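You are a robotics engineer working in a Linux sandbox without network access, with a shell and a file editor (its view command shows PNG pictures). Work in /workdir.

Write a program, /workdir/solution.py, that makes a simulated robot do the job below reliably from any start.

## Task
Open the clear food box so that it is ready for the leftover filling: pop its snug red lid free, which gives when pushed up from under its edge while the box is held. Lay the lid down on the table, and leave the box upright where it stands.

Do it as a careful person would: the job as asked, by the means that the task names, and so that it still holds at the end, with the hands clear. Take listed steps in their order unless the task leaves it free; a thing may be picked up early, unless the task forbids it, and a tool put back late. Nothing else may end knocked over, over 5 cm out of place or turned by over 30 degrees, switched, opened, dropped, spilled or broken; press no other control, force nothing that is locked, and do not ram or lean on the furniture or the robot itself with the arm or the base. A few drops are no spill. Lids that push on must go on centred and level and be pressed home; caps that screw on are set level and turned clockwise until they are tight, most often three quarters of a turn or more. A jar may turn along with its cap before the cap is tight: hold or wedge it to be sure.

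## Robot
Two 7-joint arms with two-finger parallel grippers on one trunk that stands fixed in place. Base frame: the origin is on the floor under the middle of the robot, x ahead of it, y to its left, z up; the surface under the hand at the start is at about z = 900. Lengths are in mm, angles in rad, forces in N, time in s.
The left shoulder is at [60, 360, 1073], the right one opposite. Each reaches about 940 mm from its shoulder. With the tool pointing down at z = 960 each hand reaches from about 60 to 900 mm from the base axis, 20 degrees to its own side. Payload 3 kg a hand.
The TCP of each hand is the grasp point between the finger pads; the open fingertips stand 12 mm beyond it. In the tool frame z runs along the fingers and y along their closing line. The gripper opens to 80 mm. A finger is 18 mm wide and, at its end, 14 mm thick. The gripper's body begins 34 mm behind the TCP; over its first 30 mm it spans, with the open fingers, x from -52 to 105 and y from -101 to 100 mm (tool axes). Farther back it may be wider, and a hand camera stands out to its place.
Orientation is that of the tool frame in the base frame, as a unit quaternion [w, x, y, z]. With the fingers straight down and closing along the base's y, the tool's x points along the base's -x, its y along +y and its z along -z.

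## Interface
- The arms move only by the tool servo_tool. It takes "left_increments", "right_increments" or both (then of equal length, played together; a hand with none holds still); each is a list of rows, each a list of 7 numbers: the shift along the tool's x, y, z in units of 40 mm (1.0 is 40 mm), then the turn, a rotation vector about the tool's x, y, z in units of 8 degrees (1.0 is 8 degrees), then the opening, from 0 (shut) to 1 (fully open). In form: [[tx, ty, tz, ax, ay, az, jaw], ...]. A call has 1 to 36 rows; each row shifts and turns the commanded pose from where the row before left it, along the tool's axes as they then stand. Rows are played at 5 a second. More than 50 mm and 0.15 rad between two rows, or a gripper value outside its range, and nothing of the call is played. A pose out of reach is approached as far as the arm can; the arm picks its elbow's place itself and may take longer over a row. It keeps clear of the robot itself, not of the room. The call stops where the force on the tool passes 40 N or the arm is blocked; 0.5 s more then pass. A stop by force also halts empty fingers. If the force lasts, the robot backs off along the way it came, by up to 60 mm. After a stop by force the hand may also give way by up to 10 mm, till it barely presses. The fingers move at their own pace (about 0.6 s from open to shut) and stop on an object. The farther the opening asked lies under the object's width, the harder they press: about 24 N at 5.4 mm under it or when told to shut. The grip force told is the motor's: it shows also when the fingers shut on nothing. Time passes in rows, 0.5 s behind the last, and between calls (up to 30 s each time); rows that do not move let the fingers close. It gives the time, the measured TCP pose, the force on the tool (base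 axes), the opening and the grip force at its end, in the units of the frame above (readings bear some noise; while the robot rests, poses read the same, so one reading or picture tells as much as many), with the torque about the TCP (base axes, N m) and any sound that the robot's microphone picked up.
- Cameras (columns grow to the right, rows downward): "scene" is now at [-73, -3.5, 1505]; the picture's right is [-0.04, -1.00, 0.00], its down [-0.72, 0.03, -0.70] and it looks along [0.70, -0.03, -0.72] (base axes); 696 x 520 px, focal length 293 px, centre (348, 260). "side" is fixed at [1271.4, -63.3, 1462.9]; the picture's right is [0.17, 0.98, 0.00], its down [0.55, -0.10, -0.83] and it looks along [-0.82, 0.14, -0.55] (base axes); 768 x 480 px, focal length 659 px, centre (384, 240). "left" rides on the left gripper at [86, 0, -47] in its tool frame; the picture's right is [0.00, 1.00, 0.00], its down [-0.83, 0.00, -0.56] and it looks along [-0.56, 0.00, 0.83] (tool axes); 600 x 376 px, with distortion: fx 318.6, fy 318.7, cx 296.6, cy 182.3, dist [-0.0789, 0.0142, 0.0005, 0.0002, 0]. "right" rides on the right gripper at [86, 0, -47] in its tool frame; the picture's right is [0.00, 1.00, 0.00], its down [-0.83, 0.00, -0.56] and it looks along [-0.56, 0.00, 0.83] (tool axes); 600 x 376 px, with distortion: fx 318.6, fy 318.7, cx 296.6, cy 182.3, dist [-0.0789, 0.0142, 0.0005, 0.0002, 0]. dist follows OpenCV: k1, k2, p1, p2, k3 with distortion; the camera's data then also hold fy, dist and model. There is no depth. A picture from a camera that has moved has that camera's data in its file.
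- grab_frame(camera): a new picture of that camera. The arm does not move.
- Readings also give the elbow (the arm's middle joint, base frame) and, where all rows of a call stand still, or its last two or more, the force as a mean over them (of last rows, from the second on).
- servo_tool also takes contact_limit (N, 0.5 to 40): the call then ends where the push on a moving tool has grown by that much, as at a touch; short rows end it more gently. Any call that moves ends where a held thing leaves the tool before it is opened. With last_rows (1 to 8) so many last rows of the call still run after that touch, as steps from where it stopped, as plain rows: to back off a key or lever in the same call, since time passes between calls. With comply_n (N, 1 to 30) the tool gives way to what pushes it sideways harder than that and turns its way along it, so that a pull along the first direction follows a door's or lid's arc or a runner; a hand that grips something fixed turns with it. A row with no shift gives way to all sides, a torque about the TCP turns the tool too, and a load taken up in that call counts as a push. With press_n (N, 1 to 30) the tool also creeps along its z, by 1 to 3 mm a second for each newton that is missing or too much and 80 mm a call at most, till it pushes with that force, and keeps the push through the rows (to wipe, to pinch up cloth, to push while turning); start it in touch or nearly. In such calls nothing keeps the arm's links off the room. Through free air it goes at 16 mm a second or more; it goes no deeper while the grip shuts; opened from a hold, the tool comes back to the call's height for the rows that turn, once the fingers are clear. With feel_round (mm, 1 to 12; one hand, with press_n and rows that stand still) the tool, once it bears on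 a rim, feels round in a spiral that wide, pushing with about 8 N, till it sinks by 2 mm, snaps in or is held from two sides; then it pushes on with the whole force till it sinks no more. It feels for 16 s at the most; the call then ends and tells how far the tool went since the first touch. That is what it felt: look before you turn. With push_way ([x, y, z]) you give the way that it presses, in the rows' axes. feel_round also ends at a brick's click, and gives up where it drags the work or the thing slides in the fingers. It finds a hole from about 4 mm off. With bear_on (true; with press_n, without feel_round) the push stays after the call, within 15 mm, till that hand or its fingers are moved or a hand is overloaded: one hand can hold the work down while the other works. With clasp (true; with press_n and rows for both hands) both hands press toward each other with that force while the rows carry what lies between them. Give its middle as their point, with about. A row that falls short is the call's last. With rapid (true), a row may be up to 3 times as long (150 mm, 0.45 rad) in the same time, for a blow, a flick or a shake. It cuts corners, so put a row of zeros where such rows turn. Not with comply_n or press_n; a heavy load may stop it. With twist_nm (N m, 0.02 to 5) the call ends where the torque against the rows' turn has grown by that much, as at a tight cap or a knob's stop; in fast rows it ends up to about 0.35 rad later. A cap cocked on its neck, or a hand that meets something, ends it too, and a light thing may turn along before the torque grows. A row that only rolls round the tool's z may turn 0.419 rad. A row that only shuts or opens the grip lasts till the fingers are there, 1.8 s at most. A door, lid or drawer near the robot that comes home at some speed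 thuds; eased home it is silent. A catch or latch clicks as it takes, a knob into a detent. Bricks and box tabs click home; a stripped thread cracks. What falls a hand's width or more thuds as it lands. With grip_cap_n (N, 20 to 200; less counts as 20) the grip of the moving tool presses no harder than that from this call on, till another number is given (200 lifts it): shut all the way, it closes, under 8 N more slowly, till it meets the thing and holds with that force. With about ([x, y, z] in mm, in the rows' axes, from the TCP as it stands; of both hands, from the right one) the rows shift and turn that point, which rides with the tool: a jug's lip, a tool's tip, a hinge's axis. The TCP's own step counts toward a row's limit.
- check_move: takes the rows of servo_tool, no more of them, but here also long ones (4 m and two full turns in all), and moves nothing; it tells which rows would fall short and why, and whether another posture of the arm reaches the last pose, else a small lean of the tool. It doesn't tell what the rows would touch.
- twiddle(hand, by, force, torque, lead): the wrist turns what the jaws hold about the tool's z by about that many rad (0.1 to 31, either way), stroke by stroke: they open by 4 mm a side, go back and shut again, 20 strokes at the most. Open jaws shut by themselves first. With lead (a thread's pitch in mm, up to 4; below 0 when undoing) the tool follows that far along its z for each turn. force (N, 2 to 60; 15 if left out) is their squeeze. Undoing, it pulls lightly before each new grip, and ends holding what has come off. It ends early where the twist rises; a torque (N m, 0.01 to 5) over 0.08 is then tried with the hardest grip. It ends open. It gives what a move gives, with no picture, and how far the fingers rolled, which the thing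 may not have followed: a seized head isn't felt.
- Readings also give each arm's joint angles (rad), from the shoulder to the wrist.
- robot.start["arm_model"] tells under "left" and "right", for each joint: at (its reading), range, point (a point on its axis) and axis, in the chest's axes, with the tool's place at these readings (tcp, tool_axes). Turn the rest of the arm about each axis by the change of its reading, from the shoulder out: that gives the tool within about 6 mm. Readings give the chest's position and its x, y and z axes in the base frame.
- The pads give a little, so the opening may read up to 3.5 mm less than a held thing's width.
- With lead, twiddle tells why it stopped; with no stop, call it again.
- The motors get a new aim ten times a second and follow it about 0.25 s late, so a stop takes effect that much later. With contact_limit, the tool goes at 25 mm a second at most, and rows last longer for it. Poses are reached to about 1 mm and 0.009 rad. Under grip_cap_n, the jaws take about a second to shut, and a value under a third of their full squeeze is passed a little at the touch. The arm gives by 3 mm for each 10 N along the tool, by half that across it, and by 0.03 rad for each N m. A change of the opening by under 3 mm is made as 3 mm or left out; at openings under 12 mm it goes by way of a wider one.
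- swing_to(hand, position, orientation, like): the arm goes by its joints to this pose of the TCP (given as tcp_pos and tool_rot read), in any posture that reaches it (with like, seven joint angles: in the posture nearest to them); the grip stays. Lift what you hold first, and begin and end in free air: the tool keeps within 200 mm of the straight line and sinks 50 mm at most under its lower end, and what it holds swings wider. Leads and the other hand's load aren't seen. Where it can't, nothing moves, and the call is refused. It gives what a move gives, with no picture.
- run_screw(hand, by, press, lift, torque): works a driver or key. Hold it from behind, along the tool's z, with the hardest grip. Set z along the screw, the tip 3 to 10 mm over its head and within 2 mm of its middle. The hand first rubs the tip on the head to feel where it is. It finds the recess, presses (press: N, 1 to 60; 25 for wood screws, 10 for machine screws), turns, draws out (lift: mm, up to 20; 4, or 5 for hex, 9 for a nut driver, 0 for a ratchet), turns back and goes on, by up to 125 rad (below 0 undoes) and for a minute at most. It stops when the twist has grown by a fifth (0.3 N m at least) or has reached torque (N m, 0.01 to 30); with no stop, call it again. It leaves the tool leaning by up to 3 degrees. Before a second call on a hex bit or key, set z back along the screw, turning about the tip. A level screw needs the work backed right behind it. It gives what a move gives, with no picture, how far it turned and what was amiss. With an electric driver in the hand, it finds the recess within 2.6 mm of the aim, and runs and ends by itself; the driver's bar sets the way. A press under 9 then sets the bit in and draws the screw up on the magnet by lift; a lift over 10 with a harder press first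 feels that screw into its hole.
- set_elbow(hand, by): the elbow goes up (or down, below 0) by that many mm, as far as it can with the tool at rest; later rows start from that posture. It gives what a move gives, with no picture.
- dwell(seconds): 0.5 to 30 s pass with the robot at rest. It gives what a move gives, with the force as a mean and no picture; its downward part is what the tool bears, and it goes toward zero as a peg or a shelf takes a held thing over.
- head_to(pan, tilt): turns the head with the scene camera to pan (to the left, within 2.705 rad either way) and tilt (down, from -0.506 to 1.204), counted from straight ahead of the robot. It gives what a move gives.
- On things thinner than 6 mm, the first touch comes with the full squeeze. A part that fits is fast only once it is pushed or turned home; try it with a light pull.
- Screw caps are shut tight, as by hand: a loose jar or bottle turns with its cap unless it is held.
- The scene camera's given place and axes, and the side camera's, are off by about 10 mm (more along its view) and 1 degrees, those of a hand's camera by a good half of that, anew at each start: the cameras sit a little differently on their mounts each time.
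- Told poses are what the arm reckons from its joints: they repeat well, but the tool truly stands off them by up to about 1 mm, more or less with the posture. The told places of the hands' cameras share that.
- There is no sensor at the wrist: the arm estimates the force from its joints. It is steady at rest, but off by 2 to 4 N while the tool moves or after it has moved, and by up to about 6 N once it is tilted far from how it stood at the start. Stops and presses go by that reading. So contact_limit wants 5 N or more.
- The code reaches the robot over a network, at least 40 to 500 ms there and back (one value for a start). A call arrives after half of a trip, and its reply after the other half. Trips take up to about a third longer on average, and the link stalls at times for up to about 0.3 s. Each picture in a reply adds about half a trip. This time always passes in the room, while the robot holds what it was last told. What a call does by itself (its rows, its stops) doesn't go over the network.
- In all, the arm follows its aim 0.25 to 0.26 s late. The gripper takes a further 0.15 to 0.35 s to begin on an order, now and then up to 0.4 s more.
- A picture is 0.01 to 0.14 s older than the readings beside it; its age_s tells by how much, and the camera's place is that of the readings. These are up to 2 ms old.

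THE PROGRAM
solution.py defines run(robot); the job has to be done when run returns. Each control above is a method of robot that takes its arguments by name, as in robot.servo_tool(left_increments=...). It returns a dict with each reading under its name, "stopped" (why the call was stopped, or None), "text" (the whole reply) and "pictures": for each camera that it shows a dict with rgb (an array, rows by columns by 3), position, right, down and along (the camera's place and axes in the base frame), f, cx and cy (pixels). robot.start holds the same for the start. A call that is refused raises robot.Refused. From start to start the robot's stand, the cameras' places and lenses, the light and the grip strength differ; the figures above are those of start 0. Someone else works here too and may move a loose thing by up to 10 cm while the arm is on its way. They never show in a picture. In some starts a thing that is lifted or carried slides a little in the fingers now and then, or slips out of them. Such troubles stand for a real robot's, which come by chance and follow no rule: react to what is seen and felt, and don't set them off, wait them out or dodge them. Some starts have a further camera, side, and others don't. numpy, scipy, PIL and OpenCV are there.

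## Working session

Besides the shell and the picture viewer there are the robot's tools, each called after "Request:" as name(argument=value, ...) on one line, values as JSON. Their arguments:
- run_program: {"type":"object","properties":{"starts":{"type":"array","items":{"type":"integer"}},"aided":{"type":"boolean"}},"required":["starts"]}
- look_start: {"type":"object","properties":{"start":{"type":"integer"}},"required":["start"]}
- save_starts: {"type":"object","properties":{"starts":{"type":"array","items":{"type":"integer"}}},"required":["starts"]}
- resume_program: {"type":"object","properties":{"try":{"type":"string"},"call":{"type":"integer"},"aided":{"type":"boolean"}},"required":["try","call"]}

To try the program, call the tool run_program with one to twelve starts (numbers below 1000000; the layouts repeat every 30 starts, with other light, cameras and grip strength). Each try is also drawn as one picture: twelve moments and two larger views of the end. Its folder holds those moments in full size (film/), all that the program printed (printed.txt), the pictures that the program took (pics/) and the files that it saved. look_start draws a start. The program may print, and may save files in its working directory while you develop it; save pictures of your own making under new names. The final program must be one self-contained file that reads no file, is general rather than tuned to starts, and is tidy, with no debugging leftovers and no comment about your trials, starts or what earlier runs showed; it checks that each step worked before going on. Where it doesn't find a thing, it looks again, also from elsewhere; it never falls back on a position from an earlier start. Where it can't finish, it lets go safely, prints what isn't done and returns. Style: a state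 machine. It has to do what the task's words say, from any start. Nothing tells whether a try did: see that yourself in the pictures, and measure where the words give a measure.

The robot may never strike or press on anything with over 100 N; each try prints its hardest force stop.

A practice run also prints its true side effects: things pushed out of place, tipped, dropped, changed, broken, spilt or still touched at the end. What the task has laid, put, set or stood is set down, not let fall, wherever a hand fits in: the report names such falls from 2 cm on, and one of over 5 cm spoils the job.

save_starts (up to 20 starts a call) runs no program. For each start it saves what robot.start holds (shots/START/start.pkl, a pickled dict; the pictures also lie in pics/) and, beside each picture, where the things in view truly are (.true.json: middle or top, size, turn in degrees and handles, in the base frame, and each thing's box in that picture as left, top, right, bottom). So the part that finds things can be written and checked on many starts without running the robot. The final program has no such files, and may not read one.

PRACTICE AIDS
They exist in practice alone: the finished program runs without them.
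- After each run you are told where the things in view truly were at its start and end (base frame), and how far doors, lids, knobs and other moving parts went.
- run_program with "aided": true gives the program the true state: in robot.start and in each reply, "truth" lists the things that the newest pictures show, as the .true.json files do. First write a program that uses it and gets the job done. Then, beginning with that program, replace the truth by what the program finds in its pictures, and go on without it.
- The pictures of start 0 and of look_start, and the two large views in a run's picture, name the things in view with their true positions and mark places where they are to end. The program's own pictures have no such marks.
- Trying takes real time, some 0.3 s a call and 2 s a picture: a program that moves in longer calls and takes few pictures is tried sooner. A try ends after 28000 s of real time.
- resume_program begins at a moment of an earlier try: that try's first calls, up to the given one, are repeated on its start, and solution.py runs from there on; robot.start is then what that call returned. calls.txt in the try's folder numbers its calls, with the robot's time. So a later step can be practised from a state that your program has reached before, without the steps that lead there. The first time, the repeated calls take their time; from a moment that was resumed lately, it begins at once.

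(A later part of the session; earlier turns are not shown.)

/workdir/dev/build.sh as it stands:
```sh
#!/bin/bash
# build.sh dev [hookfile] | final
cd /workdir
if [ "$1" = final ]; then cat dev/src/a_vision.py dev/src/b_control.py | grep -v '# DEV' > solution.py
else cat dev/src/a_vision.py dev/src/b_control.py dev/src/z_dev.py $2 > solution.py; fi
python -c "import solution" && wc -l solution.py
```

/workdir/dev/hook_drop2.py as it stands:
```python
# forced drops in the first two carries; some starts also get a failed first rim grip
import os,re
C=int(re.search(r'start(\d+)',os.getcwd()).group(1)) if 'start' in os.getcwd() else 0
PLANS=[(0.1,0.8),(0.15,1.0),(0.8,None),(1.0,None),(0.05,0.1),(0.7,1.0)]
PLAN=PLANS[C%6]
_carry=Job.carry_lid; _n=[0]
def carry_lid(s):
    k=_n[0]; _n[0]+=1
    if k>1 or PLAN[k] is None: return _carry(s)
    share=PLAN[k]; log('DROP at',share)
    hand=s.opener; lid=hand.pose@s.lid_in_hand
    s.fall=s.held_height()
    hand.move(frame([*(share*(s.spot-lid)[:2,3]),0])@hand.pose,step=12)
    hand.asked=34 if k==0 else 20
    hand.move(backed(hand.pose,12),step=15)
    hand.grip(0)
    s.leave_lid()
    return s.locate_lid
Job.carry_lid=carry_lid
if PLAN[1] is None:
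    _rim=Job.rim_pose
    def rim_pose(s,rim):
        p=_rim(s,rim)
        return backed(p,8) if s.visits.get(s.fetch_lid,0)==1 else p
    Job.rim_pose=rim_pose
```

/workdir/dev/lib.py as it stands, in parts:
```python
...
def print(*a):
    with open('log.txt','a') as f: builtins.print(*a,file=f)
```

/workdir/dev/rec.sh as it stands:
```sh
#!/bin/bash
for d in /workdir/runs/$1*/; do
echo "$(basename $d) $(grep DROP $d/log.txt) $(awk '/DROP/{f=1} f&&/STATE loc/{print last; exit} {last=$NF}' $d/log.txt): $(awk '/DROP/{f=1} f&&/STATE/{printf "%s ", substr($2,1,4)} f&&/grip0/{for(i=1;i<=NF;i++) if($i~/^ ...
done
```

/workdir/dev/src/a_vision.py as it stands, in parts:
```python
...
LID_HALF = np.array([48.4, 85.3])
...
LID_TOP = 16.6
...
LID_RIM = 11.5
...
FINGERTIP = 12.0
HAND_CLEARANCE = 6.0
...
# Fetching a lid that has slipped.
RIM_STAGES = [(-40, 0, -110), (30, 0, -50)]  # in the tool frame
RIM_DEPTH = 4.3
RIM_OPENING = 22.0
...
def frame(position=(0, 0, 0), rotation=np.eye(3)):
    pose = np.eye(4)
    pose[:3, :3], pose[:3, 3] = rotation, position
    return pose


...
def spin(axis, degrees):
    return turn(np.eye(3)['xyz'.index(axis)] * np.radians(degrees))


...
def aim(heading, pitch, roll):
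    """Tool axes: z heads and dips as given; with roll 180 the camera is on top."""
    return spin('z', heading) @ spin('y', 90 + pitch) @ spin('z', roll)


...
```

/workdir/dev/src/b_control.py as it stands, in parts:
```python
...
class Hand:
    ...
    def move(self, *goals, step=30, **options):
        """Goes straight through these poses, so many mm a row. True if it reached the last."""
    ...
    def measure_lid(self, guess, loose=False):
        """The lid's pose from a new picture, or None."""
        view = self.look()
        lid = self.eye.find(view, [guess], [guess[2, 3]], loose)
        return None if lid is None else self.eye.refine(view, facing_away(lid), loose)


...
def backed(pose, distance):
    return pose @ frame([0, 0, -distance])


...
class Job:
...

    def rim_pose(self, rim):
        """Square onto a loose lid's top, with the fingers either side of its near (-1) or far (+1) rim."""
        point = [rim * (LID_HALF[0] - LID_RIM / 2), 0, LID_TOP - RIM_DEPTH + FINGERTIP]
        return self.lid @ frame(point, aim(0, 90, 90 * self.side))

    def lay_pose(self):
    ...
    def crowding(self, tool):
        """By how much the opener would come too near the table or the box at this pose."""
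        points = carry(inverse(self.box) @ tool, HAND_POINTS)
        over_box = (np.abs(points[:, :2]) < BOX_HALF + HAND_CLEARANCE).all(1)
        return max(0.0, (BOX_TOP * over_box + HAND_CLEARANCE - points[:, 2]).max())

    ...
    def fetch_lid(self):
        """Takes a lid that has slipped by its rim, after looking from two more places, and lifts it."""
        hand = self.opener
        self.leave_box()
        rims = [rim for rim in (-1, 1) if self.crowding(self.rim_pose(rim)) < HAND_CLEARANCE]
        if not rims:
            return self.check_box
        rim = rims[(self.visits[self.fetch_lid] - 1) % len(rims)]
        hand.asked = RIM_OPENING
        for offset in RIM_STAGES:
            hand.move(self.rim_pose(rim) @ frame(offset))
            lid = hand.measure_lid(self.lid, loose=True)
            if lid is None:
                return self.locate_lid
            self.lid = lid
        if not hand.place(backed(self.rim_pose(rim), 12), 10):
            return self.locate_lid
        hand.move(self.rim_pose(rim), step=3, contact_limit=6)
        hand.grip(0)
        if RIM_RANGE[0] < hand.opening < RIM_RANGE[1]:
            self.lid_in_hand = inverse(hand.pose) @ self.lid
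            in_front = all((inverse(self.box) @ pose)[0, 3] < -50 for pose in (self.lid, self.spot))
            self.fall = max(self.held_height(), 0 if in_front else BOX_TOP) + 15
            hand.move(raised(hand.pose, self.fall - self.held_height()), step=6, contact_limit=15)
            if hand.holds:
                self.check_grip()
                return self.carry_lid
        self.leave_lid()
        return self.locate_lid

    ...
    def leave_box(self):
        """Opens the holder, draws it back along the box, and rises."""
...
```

```bash
cd /workdir && dev/rec.sh 028; for s in 0 1; do echo == $s; awk '/DROP/{f=1} f' runs/028_start$s/log.txt | cut -c1-200 | tail -45; done
```

```text
028_start0 DROP at 0.1
DROP at 0.8 -0.3]: (op0.0) loca fetc (op10.9) (op0.0) loca fetc chec | food[780,51,930]y0t0 lid[684,78,913]y4t3  END True True True
028_start1 DROP at 0.15 -0.53]: (op0.0) loca fetc chec | food[831,0,930]y0t0 lid[752,3,939]y-2t42  END True False True
028_start2 DROP at 0.8 -0.07]: (op0.0) loca fetc (op0.0) loca fetc F (op10.8) carr lay_ loca chec | food[780,0,930]y0t0 lid[665,40,913]y0t3  END True True True
028_start3 DROP at 1.0 -0.04]: (op0.0) loca fetc (op0.0) loca fetc (op10.8) carr lay_ F loca chec | food[780,50,930]y0t0 lid[667,93,913]y0t3  END True True True
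028_start4 DROP at 0.05
DROP at 0.1 -0.52]: (op0.0) loca fetc (op10.6) (op0.0) loca fetc (op10.6) carr lay_ loca chec | food[831,1,930]y-1t0 lid[716,54,913]y-1t3  END True True True
028_start5 DROP at 0.7
DROP at 1.0 -0.12]: (op0.0) loca fetc (op10.9) (op0.0) loca chec | food[780,0,930]y0t0 lid[664,70,913]y5t3  END True True True
== 0
  63.4 l move  [719.   58.4 992.6] err[-0.5 -0.8  0.2] F[-2.0, 0.3, -1.6] op19.2   food[779,50,930]y0t0 lid[768,54,987]y0t1 J [0.89, 0.49, -0.56, 1.9, -0.99, 0.11, -0.15]
  65.0 l move  [ 710.8   59.1 1000.5] err[ 0.7  0.7 -0.2] F[-2.5, 0.5, -0.4] op34.2   food[779,50,930]y0t0 lid[747,53,964]y-2t17 J [0.91, 0.46, -0.58, 1.93, -1.01, 0.11, -0.13]
  66.8 l grip0 g16.8  [ 710.8   59.1 1000.5]  F[-2.7, 0.7, -0.3] op0.0   food[779,50,930]y0t0 lid[747,54,964]y-2t17 J [0.91, 0.46, -0.58, 1.93, -1.01, 0.11, -0.13]
  68.5 l grip12 g0.0  [ 710.8   59.1 1000.5]  F[-2.7, 0.6, -0.4] op12.2   food[779,50,930]y0t0 lid[747,54,964]y-2t17 J [0.91, 0.46, -0.58, 1.93, -1.01, 0.11, -0.13]
  70.2 l move  [ 699.4   59.3 1004. ] err[0.4 0.1 0.5] F[-2.3, 0.1, -1.6] op12.2   food[779,50,930]y0t0 lid[746,54,964]y-2t17 J [0.94, 0.43, -0.6, 1.96, -1.04, 0.12, -0.1]
  71.8 l move  [ 669.7   59.4 1093.2] err[ 0.2 -0.1 -0.3] F[-0.8, -2.2, -1.3] op12.2   food[779,50,930]y0t0 lid[746,54,964]y-2t17 J [0.94, 0.18, -0.52, 2.04, -0.94, 0.3, -0.3]
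STATE locate_lid
  73.9 l move  [ 609.   217.7 1101. ] err[-1.6 -1.   0.4] F[-0.6, 0.2, -0.8] op12.2   food[779,51,930]y0t0 lid[747,54,964]y-2t17 J [0.88, -0.19, -0.61, 2.34, -0.51, 0.49, -0.93]
    find#10 [749.9  55.3 953.5] h-0.7 t16.8 share 0.86 cal True
    refine [750.8  53.6 951.7] h-1.0 t16.3 n 1 mount [ 0.9 -0.8 -3.7] [-0.1  0.2 -0.3]
STATE fetch_lid
  77.7 r grip80 g0.0  [779.7 -15.  933.6]  F[-2.1, 1.1, 0.6] op80.0   food[779,51,930]y0t0 lid[747,54,964]y-1t17 J [0.12, 0.92, 0.23, 1.26, 1.14, 1.03, 1.14]
  80.0 r move  [779.4 -69.  933.3] err[-0.5 -0.1 -0.3] F[-1.1, 0.7, 0.3] op80.0   food[779,51,930]y0t0 lid[747,54,964]y-1t17 J [0.05, 0.87, 0.21, 1.33, 1.14, 1.08, 1.09]
  81.8 r move  [ 780.8  -69.2 1062.7] err[ 0.9 -0.3 -0.9] F[-1.4, -0.2, -1.9] op80.0   food[779,51,930]y0t0 lid[747,54,964]y-1t17 J [0.04, 0.7, 0.21, 1.32, 1.09, 1.17, 1.27]
  84.8 l move  [ 752.8   15.6 1092.8] err[-0.5 -0.5 -0.4] F[-0.8, -1.3, -1.1] op22.1   food[779,51,930]y0t0 lid[747,54,964]y-1t17 J [0.78, 0.62, -0.42, 1.25, 0.16, 1.04, -1.19]
    find#11 [748.3  56.6 955.9] h-1.0 t17.1 share 0.81 cal True
    refine [748.4  54.7 955.3] h-1.2 t16.1 n 2 mount [ 0.9 -1.2 -3.5] [-0.4  0.1 -0.3]
  89.1 l move  [ 768.8   86.4 1038.2] err[-0.7 -0.1  0.6] F[-1.0, -2.5, 0.3] op22.1   food[779,51,930]y0t0 lid[747,54,964]y-1t17 J [0.73, 0.6, -0.45, 1.45, 0.21, 0.88, -1.32]
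    find#12 [748.5  54.3 955.8] h-1.4 t16.4 share 0.88 cal True
    refine [748.6  53.2 955.7] h-1.4 t16.2 n 3 mount [ 0.8 -1.8 -3.1] [-0.8  0.2 -0.3]
  93.7 l move  [ 780.    53.8 1002.4] err[ 0.6  0.5 -0.1] F[-1.9, -0.6, 0.0] op22.1   food[779,51,930]y0t0 lid[747,54,964]y-1t17 J [0.72, 0.71, -0.41, 1.35, 0.23, 0.87, -1.28]
  94.8 l move  [ 780.1   52.5 1002.6] err[ 0.7 -0.8  0.1] F[-2.2, -1.8, -0.6] op22.1   food[779,51,930]y0t0 lid[747,54,964]y-1t17 J [0.72, 0.71, -0.41, 1.34, 0.23, 0.87, -1.29]
  95.8 l move  [ 778.9   53.5 1002.5] err[-0.5  0.2  0. ] F[-1.6, -2.2, 0.4] op22.1   food[779,51,930]y0t0 lid[747,54,964]y-1t17 J [0.72, 0.71, -0.42, 1.35, 0.22, 0.87, -1.28]
  97.7 l move  [782.6  53.5 991.7] err[-0.2  0.5  0.8] F[-1.5, -1.3, 0.7] op21.8   food[779,51,930]y0t0 lid[746,54,964]y-2t16 J [0.71, 0.73, -0.41, 1.33, 0.23, 0.86, -1.28]
  99.6 l grip0 g24.0  [782.2  53.5 991.7]  F[-1.8, -1.8, 1.9] op10.9   food[780,51,930]y0t0 lid[746,54,964]y-2t16 J [0.71, 0.73, -0.41, 1.33, 0.23, 0.86, -1.28]
  102.0 l move  [ 782.8   53.9 1028.5] err[ 0.6  0.4 -1.2] F[-1.4, -1.9, -2.0] op10.9   food[780,51,930]y0t0 lid[746,54,1001]y-2t16 J [0.71, 0.7, -0.41, 1.29, 0.21, 0.93, -1.27]
    find#13 [748.4  53.7 994. ] h-1.6 t16.7 share 0.85 cal True
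DROP at 0.8
  106.2 l move  [ 714.7   81.5 1028.1] err[-1.1 -0.5 -0.5] F[-1.2, -0.7, -1.9] op10.9   food[780,51,930]y0t0 lid[679,82,1000]y-2t16 J [0.83, 0.45, -0.47, 1.7, 0.15, 0.77, -1.26]
  107.8 l move  [ 712.5   81.7 1039.8] err[ 1.1 -0.1  0.2] F[-1.5, -0.7, -1.0] op19.8   food[780,51,930]y0t0 lid[684,78,913]y4t3 J [0.84, 0.43, -0.48, 1.7, 0.14, 0.79, -1.25]
  109.7 l grip0 g18.6  [ 712.6   81.7 1039.8]  F[-1.2, -0.7, -0.9] op0.0   food[780,51,930]y0t0 lid[684,78,913]y4t3 J [0.84, 0.43, -0.48, 1.7, 0.14, 0.79, -1.25]
  111.6 l grip12 g0.0  [ 712.6   81.7 1039.8]  F[-1.4, -0.6, -1.1] op12.2   food[780,51,930]y0t0 lid[684,78,913]y4t3 J [0.84, 0.43, -0.48, 1.7, 0.14, 0.79, -1.25]
  112.9 l move  [ 707.9   82.  1043.1] err[-0.3 -0.1  0.3] F[-0.1, -1.4, -0.8] op12.2   food[780,51,930]y0t0 lid[684,78,913]y4t3 J [0.84, 0.41, -0.48, 1.72, 0.13, 0.79, -1.25]
  114.5 l move  [ 697.3   83.5 1132.4] err[ 0.2  0.5 -0.4] F[-0.7, 1.3, -0.3] op12.2   food[780,51,930]y0t0 lid[684,78,913]y4t3 J [0.85, 0.31, -0.48, 1.62, 0.06, 0.98, -1.21]
STATE locate_lid
  116.8 l move  [ 609.9  218.6 1100. ] err[-0.7 -0.1 -0.6] F[-1.2, 0.6, -0.4] op12.2   food[780,51,930]y0t0 lid[684,78,913]y4t3 J [0.86, -0.19, -0.6, 2.34, -0.48, 0.49, -0.95]
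    find#14 [684.4  80.5 902.9] h4.7 t3.9 share 0.87 cal True
    refine [684.6  81.  902.3] h5.0 t4.9 n 1 mount [ 0.9 -0.7 -3.7] [-0.1  0.2 -0.3]
STATE fetch_lid
  120.9 r grip80 g0.1  [ 780.3  -68.9 1063.7]  F[-2.6, 1.5, -0.1] op80.0   food[780,51,930]y0t0 lid[684,78,913]y4t3 J [0.04, 0.7, 0.21, 1.32, 1.09, 1.17, 1.27]
STATE check_box
  122.4 r grip80 g0.0  [ 780.3  -68.9 1063.7]  F[-2.5, 1.4, -0.1] op80.0   food[780,51,930]y0t0 lid[684,78,913]y4t3 J [0.04, 0.7, 0.21, 1.32, 1.09, 1.17, 1.27]
  123.8 r move  [ 780.3 -141.  1090.7] err[0.1 0.3 0.1] F[-1.3, 0.2, -0.1] op80.0   food[780,51,930]y0t0 lid[684,78,913]y4t3 J [-0.06, 0.64, 0.18, 1.34, 1.07, 1.28, 1.26]
    box [782.1  48.7 900.6] h-0.1 t0.0
END True True True
== 1
DROP at 0.15
  57.9 l move  [764.3  16.4 993. ] err[ 0.4 -0.3 -0.1] F[-0.8, 3.3, 0.8] op19.2   food[831,0,930]y0t0 lid[813,12,987]y0t1 J [0.91, 0.66, -0.56, 1.7, -0.53, 0.16, -0.51]
  59.3 l move  [ 755.6   17.  1000.8] err[ 0.1  0.5 -0.4] F[-2.2, 1.4, -1.5] op34.1   food[831,0,930]y0t0 lid[767,16,948]y12t40 J [0.94, 0.62, -0.57, 1.74, -0.54, 0.16, -0.5]
  61.1 l grip0 g24.1  [ 755.7   17.  1000.8]  F[-2.1, 1.4, -1.6] op0.0   food[831,0,930]y0t0 lid[767,16,948]y12t40 J [0.94, 0.62, -0.57, 1.74, -0.54, 0.16, -0.5]
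  62.8 l grip12 g0.0  [ 755.7   17.  1000.8]  F[-2.2, 1.4, -1.6] op12.0   food[831,0,930]y0t0 lid[767,16,948]y12t40 J [0.94, 0.62, -0.57, 1.74, -0.54, 0.16, -0.5]
  64.4 l move  [ 744.    16.3 1004.1] err[ 0.  -0.8  0.3] F[-0.6, 2.3, 0.8] op12.0   food[831,0,930]y0t0 lid[767,16,948]y12t40 J [0.98, 0.6, -0.61, 1.78, -0.56, 0.15, -0.47]
  66.1 l move  [ 714.8   17.5 1093.8] err[0.1 0.2 0. ] F[-2.8, 2.8, -1.1] op12.0   food[831,0,930]y0t0 lid[767,17,948]y12t40 J [1.03, 0.38, -0.61, 1.84, -0.6, 0.31, -0.53]
STATE locate_lid
  68.1 l move  [ 658.6  170.6 1100.6] err[-1.3 -0.1 -0.1] F[-0.6, 0.1, 0.3] op12.0   food[831,0,930]y0t0 lid[767,18,948]y12t40 J [0.83, 0.02, -0.51, 2.14, -0.3, 0.5, -1.02]
    find#10 [772.2  18.5 941.7] h12.2 t39.4 share 0.69 cal True
    refine [773.2  17.6 938.3] h12.7 t37.1 n 1 mount [-1.5  2.6  1.6] [0.1 0.  0.2]
STATE fetch_lid
  72.4 r grip80 g0.1  [830.2 -62.4 933.4]  F[0.3, 2.4, 3.0] op80.0   food[831,0,930]y0t0 lid[766,18,948]y11t40 J [0.04, 1.09, 0.27, 0.96, 0.99, 1.13, 1.25]
  74.6 r move  [ 830.  -116.1  933.9] err[-0.1  0.3  0.5] F[0.7, 1.4, 3.5] op80.0   food[831,0,930]y0t0 lid[752,3,939]y-2t42 J [-0.03, 1.05, 0.26, 1.03, 0.99, 1.19, 1.21]
  76.5 r move  [ 829.2 -116.7 1063.4] err[-0.9 -0.3  0. ] F[-0.3, 0.9, 3.0] op80.0   food[831,0,930]y0t0 lid[752,3,939]y-2t42 J [-0.04, 0.89, 0.26, 1.01, 0.97, 1.27, 1.37]
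STATE check_box
  77.9 r grip80 g0.1  [ 829.3 -116.8 1063.1]  F[-0.3, 1.0, 2.8] op80.0   food[831,0,930]y0t0 lid[752,3,939]y-2t42 J [-0.04, 0.89, 0.26, 1.01, 0.97, 1.27, 1.37]
  79.2 r move  [ 830.2 -188.7 1091.1] err[0.6 0.6 0.4] F[0.5, 0.8, 3.3] op80.0   food[831,0,930]y0t0 lid[752,3,939]y-2t42 J [-0.14, 0.86, 0.25, 0.99, 0.95, 1.4, 1.36]
    box [826.9   0.5 900.7] h2.9 t0.0
END True False True
```

View /workdir/runs/028_start1/film.png

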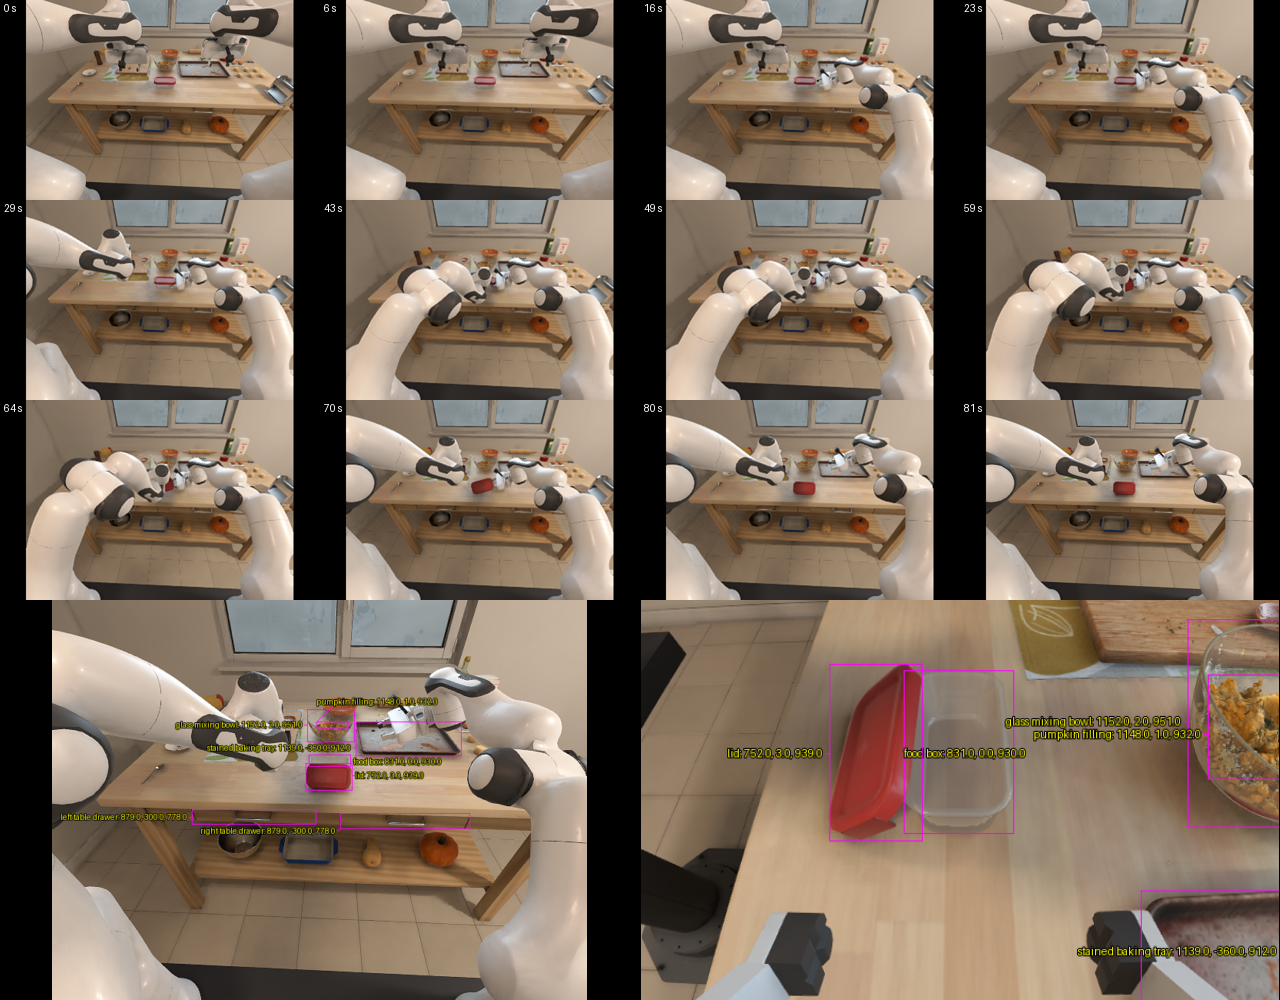

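```bash
cd /workdir && for d in runs/023_start5 runs/017_start3; do echo == $d; awk '/DROP/{f=1} f' $d/log.txt | cut -c1-150 | grep -E "DROP|find|refine|STATE|grip12" | head -12; done; grep -n "def fetch_lid" -A32 dev/src/b_control.py | head -5; cat dev/src/z_dev.py | head -60
```

```text
== runs/023_start5
DROP fault 5
STATE find_box
    find#0 [784.4  -7.8 950.6] h-0.5 t0.0 share 0.78 cal True
    find#1 [780.2  -0.1 947.9] h-0.5 t0.0 share 0.79 cal True
STATE hold_box
    find#2 [780.3  -0.1 951.6] h0.0 t0.0 share 0.99 cal True
    refine [780.4   0.1 952.2] h0.0 t0.0 n 1 mount [ 1.3 -1.1  1.4] [0.1 0.1 0.2]
    find#3 [780.1  -0.5 950.8] h0.1 t0.0 share 0.97 cal True
    refine [780.1  -0.5 950.4] h0.1 t0.0 n 2 mount [ 1.5 -1.6  1.6] [-0.2  0.   0.2]
    find#4 [780.   -0.5 951. ] h0.0 t0.0 share 0.92 cal True
    refine [780.   -0.4 950.8] h0.1 t0.0 n 3 mount [ 1.6 -1.5  1.6] [-0.2 -0.   0.2]
STATE survey
== runs/017_start3
DROP at 0.45
STATE locate_lid
    find#10 [693.9  71.5 948.4] h0.9 t89.6 share 0.95 cal True
    refine [694.5  70.3 948. ] h0.5 t89.7 n 1 mount [ 1.1  1.1 -1. ] [ 0.1 -0.1 -0.1]
STATE fetch_lid
STATE locate_lid
    find#11 [694.1  70.6 948. ] h0.6 t90.0 share 0.94 cal True
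    refine [694.7  69.5 947.3] h0.5 t89.7 n 2 mount [ 1.2  1.1 -1. ] [ 0.1 -0.1 -0.1]
STATE fetch_lid
    find#12 [693.6  71.1 948.2] h0.5 t89.5 share 0.98 cal True
    refine [693.2  71.3 948.3] h-179.4 t88.9 n 1 mount [ 1.1  1.2 -1. ] [ 0.1 -0.1 -0.1]
    find#13 [694.1  70.6 948.1] h179.1 t89.1 share 0.98 cal True
375:    def fetch_lid(self):
376-        """Takes a lid that has slipped by its rim, after looking from two more places, and lifts it."""
377-        hand = self.opener
378-        self.leave_box()
379-        rims = [rim for rim in (-1, 1) if self.crowding(self.rim_pose(rim)) < HAND_CLEARANCE]


# ---- DEV logging
import builtins, pickle, traceback
np.set_printoptions(suppress=True,linewidth=200,precision=1)
def log(*a):
    with open('log.txt','a') as f: builtins.print(*a,file=f)
def _truth(r):
    T={t['name']:t for t in r.get('truth',[])}
    return ' '.join(f"{n[:4]}{[int(v) for v in T[n]['centre']]}y{T[n]['yaw']+90:.0f}t{T[n]['tilt']}" for n in('food box','lid') if n in T).replace(', ',',')
def _p(T): return 'None' if T is None else f"{T[:3,3]} h{heading_of(T):.1f} t{tilt_of(T):.1f}"
def wrap(cls,name,post,pre=None):
    f=getattr(cls,name)
    def g(s,*a,**k):
        if pre: pre(s,*a,**k)
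        r=f(s,*a,**k); post(s,r,*a,**k); return r
    g.__name__=name; setattr(cls,name,g)
def _hand(s,what,r,goal=None):
    L=s.link.readings; e='' if goal is None else f"err{s.pose[:3,3]-goal[:3,3]}"
    log(f"  {L['time']} {s.name[0]} {what} {'' if r or r is None else 'FAIL'} {s.pose[:3,3]} {e} F{L[s.name+'_wrist_force']} op{s.opening}",(L['stopped'] or '')[:90],L.get('heard',''),_truth(L),'J',[round(v,2) for v in L[s.name+'_joint angles']])
    if r is False or r is np.False_: log('      TEXT',L['text'][:500].replace(chr(10),' | '))
wrap(Hand,'move',lambda s,r,*g,**k:_hand(s,'move',r,g[-1]))
wrap(Hand,'swing',lambda s,r,g,p:_hand(s,'swing',r,g))
wrap(Hand,'grip',lambda s,r,o:_hand(s,f'grip{o:.0f} g{s.reading("grip_force")}',r))
VIEWS=[]
wrap(Hand,'look',lambda s,r:VIEWS.append((s.name,r.picture,r.tool,r.opening,s.holds,_truth(s.link.readings))))
wrap(Eye,'find',lambda s,r,*a,**k:log(f'    find#{len(VIEWS)-1}',_p(r),f'share {s.share:.2f} cal {s.is_calibrated()}'))
wrap(Eye,'refine',lambda s,r,*a,**k:log('    refine',_p(r),'n',len(s.lid_views),'mount',s.error[:3],np.degrees(s.error[3:])))
wrap(Job,'tension',lambda s,r:log('    tension %.1f'%r))
for _n in [n for n in 'find_box hold_box back_off survey pinch_lid pop_lid carry_lid lay_lid locate_lid fetch_lid check_box give_up'.split() if hasattr(Job,n)]:
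    wrap(Job,_n,lambda s,r:None,lambda s,_n=_n:log('STATE',_n))
_fs=free_spot
def free_spot(*a):
    r=_fs(*a); log('    spot',(inverse(a[2])@r[0])[:2,3],'%.3f'%r[1]); return r
_ub=upright_box
def upright_box(*a):
    r=_ub(*a); log('    box',_p(r)); return r
#HOOK
def run(robot):
    try:
        j=Job(robot); j.run(); log('END',j.popped,j.laid,j.upright)
    except Exception: log(traceback.format_exc()); raise
    finally: pickle.dump(VIEWS,open('views.pkl','wb'))
```

```bash
cd /workdir && awk '/STATE carry/{f=1} f' runs/023_start5/log.txt | cut -c1-170 | head -16; grep -E "grip12" runs/017_start3/log.txt | head -2 | cut -c1-170; cat dev/hook_fault2.py | head -40; ls runs/017_start3/pics | tr '\n' ' '
```

```text
import os,re
_run=run
def run(robot):
    c=int(re.search(r'start(\d+)',os.getcwd()).group(1))%6
    log('DROP fault',c)
    if c in (0,1):   # false tension alarm at the first or second stage
        t=Job.tension; n=[0]
        def tension(s):
            n[0]+=1; return t(s)+(20 if n[0]==2+c else 0)
        Job.tension=tension
    if c==2:   # a spot far to the side, where the wrist runs out
        global free_spot
        free_spot=lambda p,cam,box,side:(box@frame([-150,300,0]),0.0)
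    if c==3:   # the last descent ends early
        mv=Hand.move; n=[0]
        def move(s,*g,**k):
            if k.get('contact_limit')==7 and not n[0]:
                n[0]=1; mv(s,raised(g[0],10),**k); return False
            return mv(s,*g,**k)
        Hand.move=move
    if c in (4,5):   # drop onto the box, far layout
        cl=Job.carry_lid; d=[]
        def carry_lid(s):
            if d: return cl(s)
            d.append(1); hand=s.opener; lid=hand.pose@s.lid_in_hand
            hand.move(frame([*((0.1 if c==4 else 0.25)*(s.spot-lid)[:2,3]),0])@hand.pose,step=12)
            hand.asked=34; hand.move(backed(hand.pose,12),step=15); hand.grip(0); s.leave_lid()
            return s.locate_lid
        Job.carry_lid=carry_lid
    _run(robot)
000_left.json 000_left.png 000_right.json 000_right.png 000_scene.json 000_scene.png 000_side.json 000_side.png 002_left.json 002_left.png 004_right.json 004_right.png 010_right.json 010_right.png 014_right.json 014_right.png 017_right.json 017_right.png 028_left.json 028_left.png 032_left.json 032_left.png 035_left.json 035_left.png 039_left.json 039_left.png 053_left.json 053_left.png 065_left.json 065_left.png 072_left.json 072_left.png 076_left.json 076_left.png 080_left.json 080_left.png 083_left.json 083_left.png 095_left.json 095_left.png 099_left.json 099_left.png 102_left.json 102_left.png 106_left.json 106_left.png 115_left.json 115_left.png 119_left.json 119_left.png 122_left.json 122_left.png 126_left.json 126_left.png 135_left.json 135_left.png 139_left.json 139_left.png 142_left.json 142_left.png 145_left.json 145_left.png 
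```

```bash
cd /workdir && tail -14 runs/023_start5/log.txt | cut -c1-170; python - <<'E'
from PIL import Image
import glob
a=sorted(glob.glob('runs/023_start5/pics/*_left.png'))[-1]
W=Image.new('RGB',(1200,376))
W.paste(Image.open('runs/017_start3/pics/065_left.png'),(0,0)); W.paste(Image.open(a),(600,0)); W.save('/tmp/stand.png')
E
```

```text
  57.3 l move  [ 650.3   22.8 1094.2] err[-1.2  0.  -0.7] F[0.8, 0.1, -2.7] op12.1   food[780,0,930]y0t0 lid[707,23,949]y3t90 J [1.01, 0.18, -0.51, 2.02, -0.94, 0.39, -0.
STATE locate_lid
  59.1 l move  [ 609.9  168.9 1099.3] err[-0.1 -0.7 -0.2] F[-0.2, 0.5, -1.1] op12.1   food[780,0,930]y0t0 lid[707,23,949]y3t90 J [0.88, -0.13, -0.53, 2.29, -0.49, 0.51, -
    find#10 [716.   22.4 949.4] h2.9 t89.5 share 0.91 cal True
    refine [715.8  22.3 950. ] h2.5 t89.9 n 1 mount [-3.5 -1.4  0.2] [ 0.2  0.8 -0.5]
STATE fetch_lid
  62.4 r grip80 g0.0  [779.9 -63.3 932.7]  F[-0.1, -3.1, -0.3] op80.0   food[780,0,930]y0t0 lid[707,23,949]y3t90 J [0.05, 0.88, 0.23, 1.32, 1.13, 1.07, 1.1]
  64.4 r move  [ 779.5 -117.1  932.4] err[-0.5  0.1 -0.3] F[-0.9, -2.7, -0.4] op80.0   food[780,0,930]y0t0 lid[707,23,949]y3t90 J [-0.02, 0.85, 0.21, 1.37, 1.11, 1.14, 1.
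  66.1 r move  [ 780.1 -117.1 1062.6] err[ 0.1  0.1 -0.1] F[-1.4, -4.2, 0.0] op80.0   food[780,0,930]y0t0 lid[707,23,949]y3t90 J [-0.04, 0.67, 0.21, 1.36, 1.07, 1.22, 1.2
STATE check_box
  67.3 r grip80 g0.1  [ 779.9 -116.9 1062.7]  F[-1.3, -3.8, 0.4] op80.0   food[780,0,930]y0t0 lid[707,23,949]y3t90 J [-0.04, 0.67, 0.21, 1.36, 1.08, 1.22, 1.24]
  68.6 r move  [ 780.6 -190.3 1089.8] err[0.4 0.1 0.3] F[-1.2, -2.7, 0.6] op80.0   food[780,0,930]y0t0 lid[707,23,949]y3t90 J [-0.13, 0.63, 0.18, 1.35, 1.05, 1.35, 1.24]
    box [778.4  -3.4 899.5] h-2.9 t0.0
END True False True
```

View /tmp/stand.png

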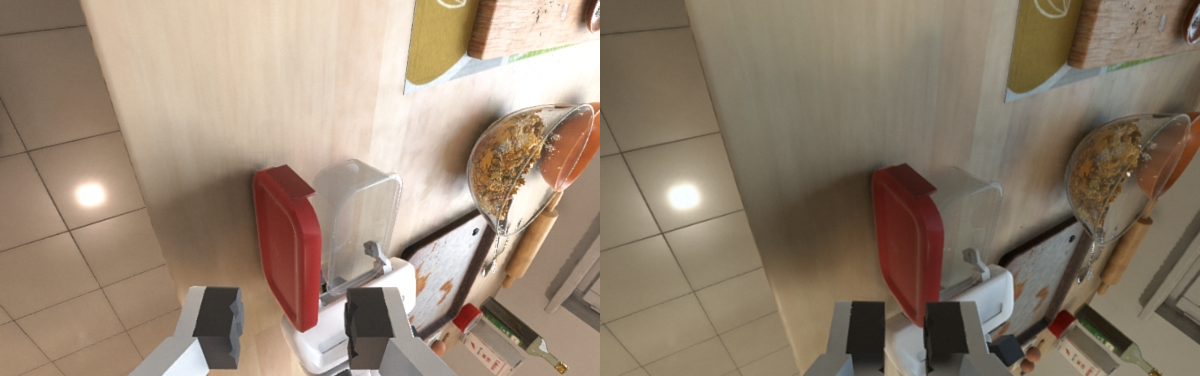

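```bash
cd /workdir && python - <<'E'
p='dev/src/b_control.py'
s=open(p).read()
def rep(a,b):
    global s
    assert s.count(a)==1,(a,s.count(a))
    s=s.replace(a,b)
rep('''    def rim_pose(self, rim):
        """Square onto a loose lid's top, with the fingers either side of its near (-1) or far (+1) rim."""
        point = [rim * (LID_HALF[0] - LID_RIM / 2), 0, LID_TOP - RIM_DEPTH + FINGERTIP]
        return self.lid @ frame(point, aim(0, 90, 90 * self.side))
''','''    def rim_pose(self, rim, lean):
        """Onto a loose lid's top, with the fingers either side of its near (-1) or far (+1) rim."""
        depth = RIM_DEPTH + RIM_OPENING / 2 * np.sin(np.radians(lean))
        tips = [rim * (LID_HALF[0] - LID_RIM / 2), 0, LID_TOP - depth]
        return backed(self.lid @ frame(tips, aim(0, 90 + rim * lean, 90 * self.side)), FINGERTIP)
''')
rep('''        """Takes a lid that has slipped by its rim, after looking from two more places, and lifts it."""
        hand = self.opener
        self.leave_box()
        rims = [rim for rim in (-1, 1) if self.crowding(self.rim_pose(rim)) < HAND_CLEARANCE]
        if not rims:
            return self.check_box
        rim = rims[(self.visits[self.fetch_lid] - 1) % len(rims)]
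        hand.asked = RIM_OPENING
        for offset in RIM_STAGES:
            hand.move(self.rim_pose(rim) @ frame(offset))
''','''        """Takes a lid that has slipped by its rim, looking at each stage, and lifts it."""
        hand = self.opener
        self.leave_box()
        lid = hand.measure_lid(self.lid, loose=True)
        if lid is None:
            return self.locate_lid
        self.lid = lid
        grips = [grip for grip in RIM_GRIPS if self.crowding(self.rim_pose(*grip)) < HAND_CLEARANCE]
        if not grips:
            return self.check_box
        grip = grips[(self.visits[self.fetch_lid] - 1) % len(grips)]
        hand.asked = RIM_OPENING
        for offset in RIM_STAGES:
            hand.move(self.rim_pose(*grip) @ frame(offset))
''')
rep("backed(self.rim_pose(rim), 12)","backed(self.rim_pose(*grip), 12)")
rep("hand.move(self.rim_pose(rim), step=3","hand.move(self.rim_pose(*grip), step=3")
open(p,'w').write(s)
p='dev/src/a_vision.py'
s=open(p).read()
rep("""RIM_STAGES =""","""RIM_GRIPS = [(-1, 0), (1, 0), (-1, 12), (1, 12)]  # (near or far rim, the hand's lean outward)
RIM_STAGES =""")
open(p,'w').write(s)
p='dev/hook_drop2.py'
s=open(p).read()
rep("""    def rim_pose(s,rim):
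        p=_rim(s,rim)""","""    def rim_pose(s,*g):
        p=_rim(s,*g)""")
rep("PLANS=[(0.1,0.8),(0.15,1.0),(0.8,None),(1.0,None),(0.05,0.1),(0.7,1.0)]\nPLAN=PLANS[C%6]","PLANS=[(0.1,0.8),(0.15,1.0),(0.6,0.0),(0.65,None),(0.18,0.7),(0.55,1.0),(0.2,0.75),(0.13,0.2),(0.7,0.5),(0.6,0.3),(0.16,0.6),(0.12,0.15)]\nPLAN=PLANS[C%12]")
open(p,'w').write(s)
E
dev/build.sh dev dev/hook_drop2.py && python - <<'E'
import solution as S, numpy as np
class J(S.Job):
    def __init__(s): s.side=1; s.box=S.frame([780,0,900])
j=J()
for name,lid in [('flat',x) for x in (116,106,96,90)]:
    j.lid=S.frame([780-lid,30,903.6])
    print(name,lid,[round(j.crowding(j.rim_pose(*g)),1) for g in S.RIM_GRIPS])
for t in (20,30,42,50,56,65):
    a=np.radians(t)
    foot=735-min(61/np.tan(a),97*np.cos(a))
    j.lid=S.frame([foot+48*np.cos(a),0,900+48*np.sin(a)],S.spin('y',-t))
    print('lean',t,j.lid[:3,3].round(),[round(j.crowding(j.rim_pose(*g)),1) for g in S.RIM_GRIPS])
E
```

```text
1076 solution.py
flat 116 [0.0, np.float64(51.1), 0.0, np.float64(58.8)]
flat 106 [np.float64(5.1), np.float64(51.1), 0.0, np.float64(58.8)]
flat 96 [np.float64(5.1), np.float64(51.1), 0.0, np.float64(58.8)]
flat 90 [np.float64(5.1), np.float64(51.1), 0.0, np.float64(58.8)]
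lean 20 [689.   0. 916.] [np.float64(1.5), np.float64(15.5), np.float64(9.3), np.float64(23.0)]
lean 30 [693.   0. 924.] [np.float64(5.7), 0.0, np.float64(28.1), np.float64(5.0)]
lean 42 [703.   0. 932.] [np.float64(26.7), 0.0, np.float64(49.7), 0.0]
lean 50 [715.   0. 937.] [np.float64(41.8), 0.0, np.float64(63.0), 0.0]
lean 56 [721.   0. 940.] [np.float64(52.7), 0.0, np.float64(72.4), 0.0]
lean 65 [727.   0. 944.] [np.float64(68.0), 0.0, np.float64(85.0), 0.0]
```

```bash
cd /workdir && python - <<'E'
p='dev/src/a_vision.py'
s=open(p).read()
s=s.replace("(-1, 12), (1, 12)]","(-1, 12), (1, 18)]")
open(p,'w').write(s)
p='dev/hook_drop2.py'
s=open(p).read()
import re
s=re.sub(r"PLANS=.*\n","PLANS=[(0.1,0.8),(0.15,None),(0.6,None,1),(0.45,None),(0.18,0.7),(0.25,None),(0.2,None,1),(0.3,None),(0.35,None),(0.4,None),(0.28,None),(0.12,0.15)]\n",s)
s=s.replace("if PLAN[1] is None:\n    _rim","if len(PLAN)>2:\n    _rim")
open(p,'w').write(s)
E
dev/build.sh dev dev/hook_drop2.py
```

```text
1076 solution.py
```

Request:
run_program(starts=[0,1,2,3,4,5,6,7], aided=true)

```text
start 0: the program ran to its end; ended at 160 s after 108 calls; force stops 0; side effects: none; picture: runs/029_start0/film.png
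truly, at the start (base frame, mm): food box middle [780.0, 50.0, 930.0], turned -90.0 degrees; lid middle [780.0, 50.0, 959.0], turned -90.0 degrees
truly, at the end (base frame, mm): food box middle [780.0, 50.0, 930.0], turned -90.0 degrees; lid middle [666.0, 89.0, 913.0], turned -90.0 degrees; right table drawer middle [829.0, -250.0, 778.0], slid to 0.0 (shut 0.0, open 360.0); stained baking tray middle [1089.0, -310.0, 912.0], turned -89.0 degrees; glass mixing bowl middle [1103.0, 52.0, 951.0], turned -90.0 degrees; pumpkin filling middle [1098.0, 51.0, 932.0]; left table drawer middle [829.0, 350.0, 778.0], slid to 0.0 (shut 0.0, open 360.0); burnt pumpkin scrap middle [1182.0, -176.0, 904.0], turned -90.0 degrees
truly, parts that move: right table drawer slides from 0 (shut) to 360 (open) mm: 0 at the start, 0 to 0 on the way, 0 at the end; left table drawer slides from 0 (shut) to 360 (open) mm: 0 at the start, 0 to 0 on the way, 0 at the end
Done: the box stands open in its place and its lid lies on the table.

start 1: the program ran to its end; ended at 112 s after 83 calls; force stops 0; side effects: none; picture: runs/029_start1/film.png
truly, at the start (base frame, mm): food box middle [830.0, 0.0, 930.0], turned -90.0 degrees; lid middle [830.0, 0.0, 959.0], turned -90.0 degrees
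truly, at the end (base frame, mm): food box middle [831.0, 0.0, 930.0], turned -90.0 degrees; lid middle [709.0, 78.0, 913.0], turned -90.0 degrees; right table drawer middle [879.0, -300.0, 778.0], slid to 0.0 (shut 0.0, open 360.0); stained baking tray middle [1139.0, -360.0, 912.0], turned -89.0 degrees; glass mixing bowl middle [1152.0, 2.0, 951.0], turned -90.0 degrees; pumpkin filling middle [1148.0, 1.0, 932.0]; left table drawer middle [879.0, 300.0, 778.0], slid to 0.0 (shut 0.0, open 360.0); burnt pumpkin scrap middle [1232.0, -226.0, 904.0], turned -90.0 degrees
truly, parts that move: right table drawer slides from 0 (shut) to 360 (open) mm: 0 at the start, 0 to 0 on the way, 0 at the end; left table drawer slides from 0 (shut) to 360 (open) mm: 0 at the start, 0 to 0 on the way, 0 at the end
Done: the box stands open in its place and its lid lies on the table.

start 2: the program ran to its end; ended at 121 s after 100 calls; force stops 0; side effects: none; picture: runs/029_start2/film.png
truly, at the start (base frame, mm): food box middle [780.0, 0.0, 930.0], turned -90.0 degrees; lid middle [780.0, 0.0, 959.0], turned -90.0 degrees
truly, at the end (base frame, mm): food box middle [780.0, 0.0, 930.0], turned -90.0 degrees; lid middle [662.0, 41.0, 913.0], turned -89.0 degrees; right table drawer middle [829.0, -300.0, 778.0], slid to 0.0 (shut 0.0, open 360.0); stained baking tray middle [1089.0, -360.0, 912.0], turned -89.0 degrees; glass mixing bowl middle [1102.0, 2.0, 951.0], turned -90.0 degrees; pumpkin filling middle [1098.0, 1.0, 932.0]; left table drawer middle [829.0, 300.0, 778.0], slid to 0.0 (shut 0.0, open 360.0); burnt pumpkin scrap middle [1182.0, -226.0, 904.0], turned -90.0 degrees
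truly, parts that move: right table drawer slides from 0 (shut) to 360 (open) mm: 0 at the start, 0 to 0 on the way, 0 at the end; left table drawer slides from 0 (shut) to 360 (open) mm: 0 at the start, 0 to 0 on the way, 0 at the end
Done: the box stands open in its place and its lid lies on the table.

start 3: the program ran to its end; ended at 130 s after 102 calls; force stops 0; side effects: none; picture: runs/029_start3/film.png
truly, at the start (base frame, mm): food box middle [780.0, 50.0, 930.0], turned -90.0 degrees; lid middle [780.0, 50.0, 959.0], turned -90.0 degrees
truly, at the end (base frame, mm): food box middle [787.0, 49.0, 930.0], turned -90.0 degrees; lid middle [668.0, 90.0, 913.0], turned -92.0 degrees; right table drawer middle [829.0, -250.0, 778.0], slid to 0.0 (shut 0.0, open 360.0); stained baking tray middle [1089.0, -310.0, 912.0], turned -89.0 degrees; glass mixing bowl middle [1103.0, 52.0, 951.0], turned -90.0 degrees; pumpkin filling middle [1098.0, 51.0, 932.0]; left table drawer middle [829.0, 350.0, 778.0], slid to 0.0 (shut 0.0, open 360.0); burnt pumpkin scrap middle [1182.0, -176.0, 904.0], turned -90.0 degrees
truly, parts that move: right table drawer slides from 0 (shut) to 360 (open) mm: 0 at the start, 0 to 0 on the way, 0 at the end; left table drawer slides from 0 (shut) to 360 (open) mm: 0 at the start, 0 to 0 on the way, 0 at the end
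Done: the box stands open in its place and its lid lies on the table.

start 4: the program ran to its end; ended at 97 s after 82 calls; force stops 0; side effects: none; picture: runs/029_start4/film.png
truly, at the start (base frame, mm): food box middle [830.0, 0.0, 930.0], turned -90.0 degrees; lid middle [830.0, 0.0, 959.0], turned -90.0 degrees
truly, at the end (base frame, mm): food box middle [830.0, 0.0, 930.0], turned -90.0 degrees; lid middle [739.0, 39.0, 913.0], turned -87.0 degrees; right table drawer middle [879.0, -300.0, 778.0], slid to 0.0 (shut 0.0, open 360.0); stained baking tray middle [1139.0, -360.0, 912.0], turned -89.0 degrees; glass mixing bowl middle [1152.0, 2.0, 951.0], turned -90.0 degrees; pumpkin filling middle [1148.0, 1.0, 932.0]; left table drawer middle [879.0, 300.0, 778.0], slid to 0.0 (shut 0.0, open 360.0); burnt pumpkin scrap middle [1232.0, -226.0, 904.0], turned -90.0 degrees
truly, parts that move: right table drawer slides from 0 (shut) to 360 (open) mm: 0 at the start, 0 to 0 on the way, 0 at the end; left table drawer slides from 0 (shut) to 360 (open) mm: 0 at the start, 0 to 0 on the way, 0 at the end
Done: the box stands open in its place and its lid lies on the table.

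start 5: the program ran to its end; ended at 104 s after 84 calls; force stops 0; side effects: none; picture: runs/029_start5/film.png
truly, at the start (base frame, mm): food box middle [780.0, 0.0, 930.0], turned -90.0 degrees; lid middle [780.0, 0.0, 959.0], turned -90.0 degrees
truly, at the end (base frame, mm): food box middle [781.0, 1.0, 930.0], turned -90.0 degrees; lid middle [663.0, 68.0, 913.0], turned -90.0 degrees; right table drawer middle [829.0, -300.0, 778.0], slid to 0.0 (shut 0.0, open 360.0); stained baking tray middle [1089.0, -360.0, 912.0], turned -89.0 degrees; glass mixing bowl middle [1102.0, 2.0, 951.0], turned -90.0 degrees; pumpkin filling middle [1098.0, 1.0, 932.0]; left table drawer middle [829.0, 300.0, 778.0], slid to 0.0 (shut 0.0, open 360.0); burnt pumpkin scrap middle [1182.0, -226.0, 904.0], turned -90.0 degrees
truly, parts that move: right table drawer slides from 0 (shut) to 360 (open) mm: 0 at the start, 0 to 0 on the way, 0 at the end; left table drawer slides from 0 (shut) to 360 (open) mm: 0 at the start, 0 to 0 on the way, 0 at the end
Done: the box stands open in its place and its lid lies on the table.

start 6: the program ran to its end; ended at 166 s after 101 calls; force stops 0; side effects: none; picture: runs/029_start6/film.png
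truly, at the start (base frame, mm): food box middle [780.0, 50.0, 930.0], turned -90.0 degrees; lid middle [780.0, 50.0, 959.0], turned -90.0 degrees
truly, at the end (base frame, mm): food box middle [780.0, 50.0, 930.0], turned -90.0 degrees; lid middle [666.0, 90.0, 913.0], turned -91.0 degrees; right table drawer middle [829.0, -250.0, 778.0], slid to 0.0 (shut 0.0, open 360.0); stained baking tray middle [1089.0, -310.0, 912.0], turned -89.0 degrees; glass mixing bowl middle [1103.0, 52.0, 951.0], turned -90.0 degrees; pumpkin filling middle [1098.0, 51.0, 932.0]; left table drawer middle [829.0, 350.0, 778.0], slid to 0.0 (shut 0.0, open 360.0); burnt pumpkin scrap middle [1182.0, -176.0, 904.0], turned -90.0 degrees
truly, parts that move: right table drawer slides from 0 (shut) to 360 (open) mm: 0 at the start, 0 to 0 on the way, 0 at the end; left table drawer slides from 0 (shut) to 360 (open) mm: 0 at the start, 0 to 0 on the way, 0 at the end
Done: the box stands open in its place and its lid lies on the table.

start 7: the program ran to its end; ended at 152 s after 107 calls; force stops 3, the hardest at 52 N; side effects: none; picture: runs/029_start7/film.png
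truly, at the start (base frame, mm): food box middle [830.0, 0.0, 930.0], turned -90.0 degrees
truly, at the end (base frame, mm): food box middle [830.0, 0.0, 930.0], turned -90.0 degrees; lid middle [715.0, 41.0, 913.0], turned -90.0 degrees; right table drawer middle [879.0, -300.0, 778.0], slid to 0.0 (shut 0.0, open 360.0); stained baking tray middle [1139.0, -360.0, 912.0], turned -89.0 degrees; glass mixing bowl middle [1152.0, 2.0, 951.0], turned -90.0 degrees; pumpkin filling middle [1148.0, 1.0, 932.0]; left table drawer middle [879.0, 300.0, 778.0], slid to 0.0 (shut 0.0, open 360.0); burnt pumpkin scrap middle [1232.0, -226.0, 904.0], turned -90.0 degrees
truly, parts that move: right table drawer slides from 0 (shut) to 360 (open) mm: 0 at the start, 0 to 0 on the way, 0 at the end; left table drawer slides from 0 (shut) to 360 (open) mm: 0 at the start, 0 to 0 on the way, 0 at the end
Done: the box stands open in its place and its lid lies on the table.
```

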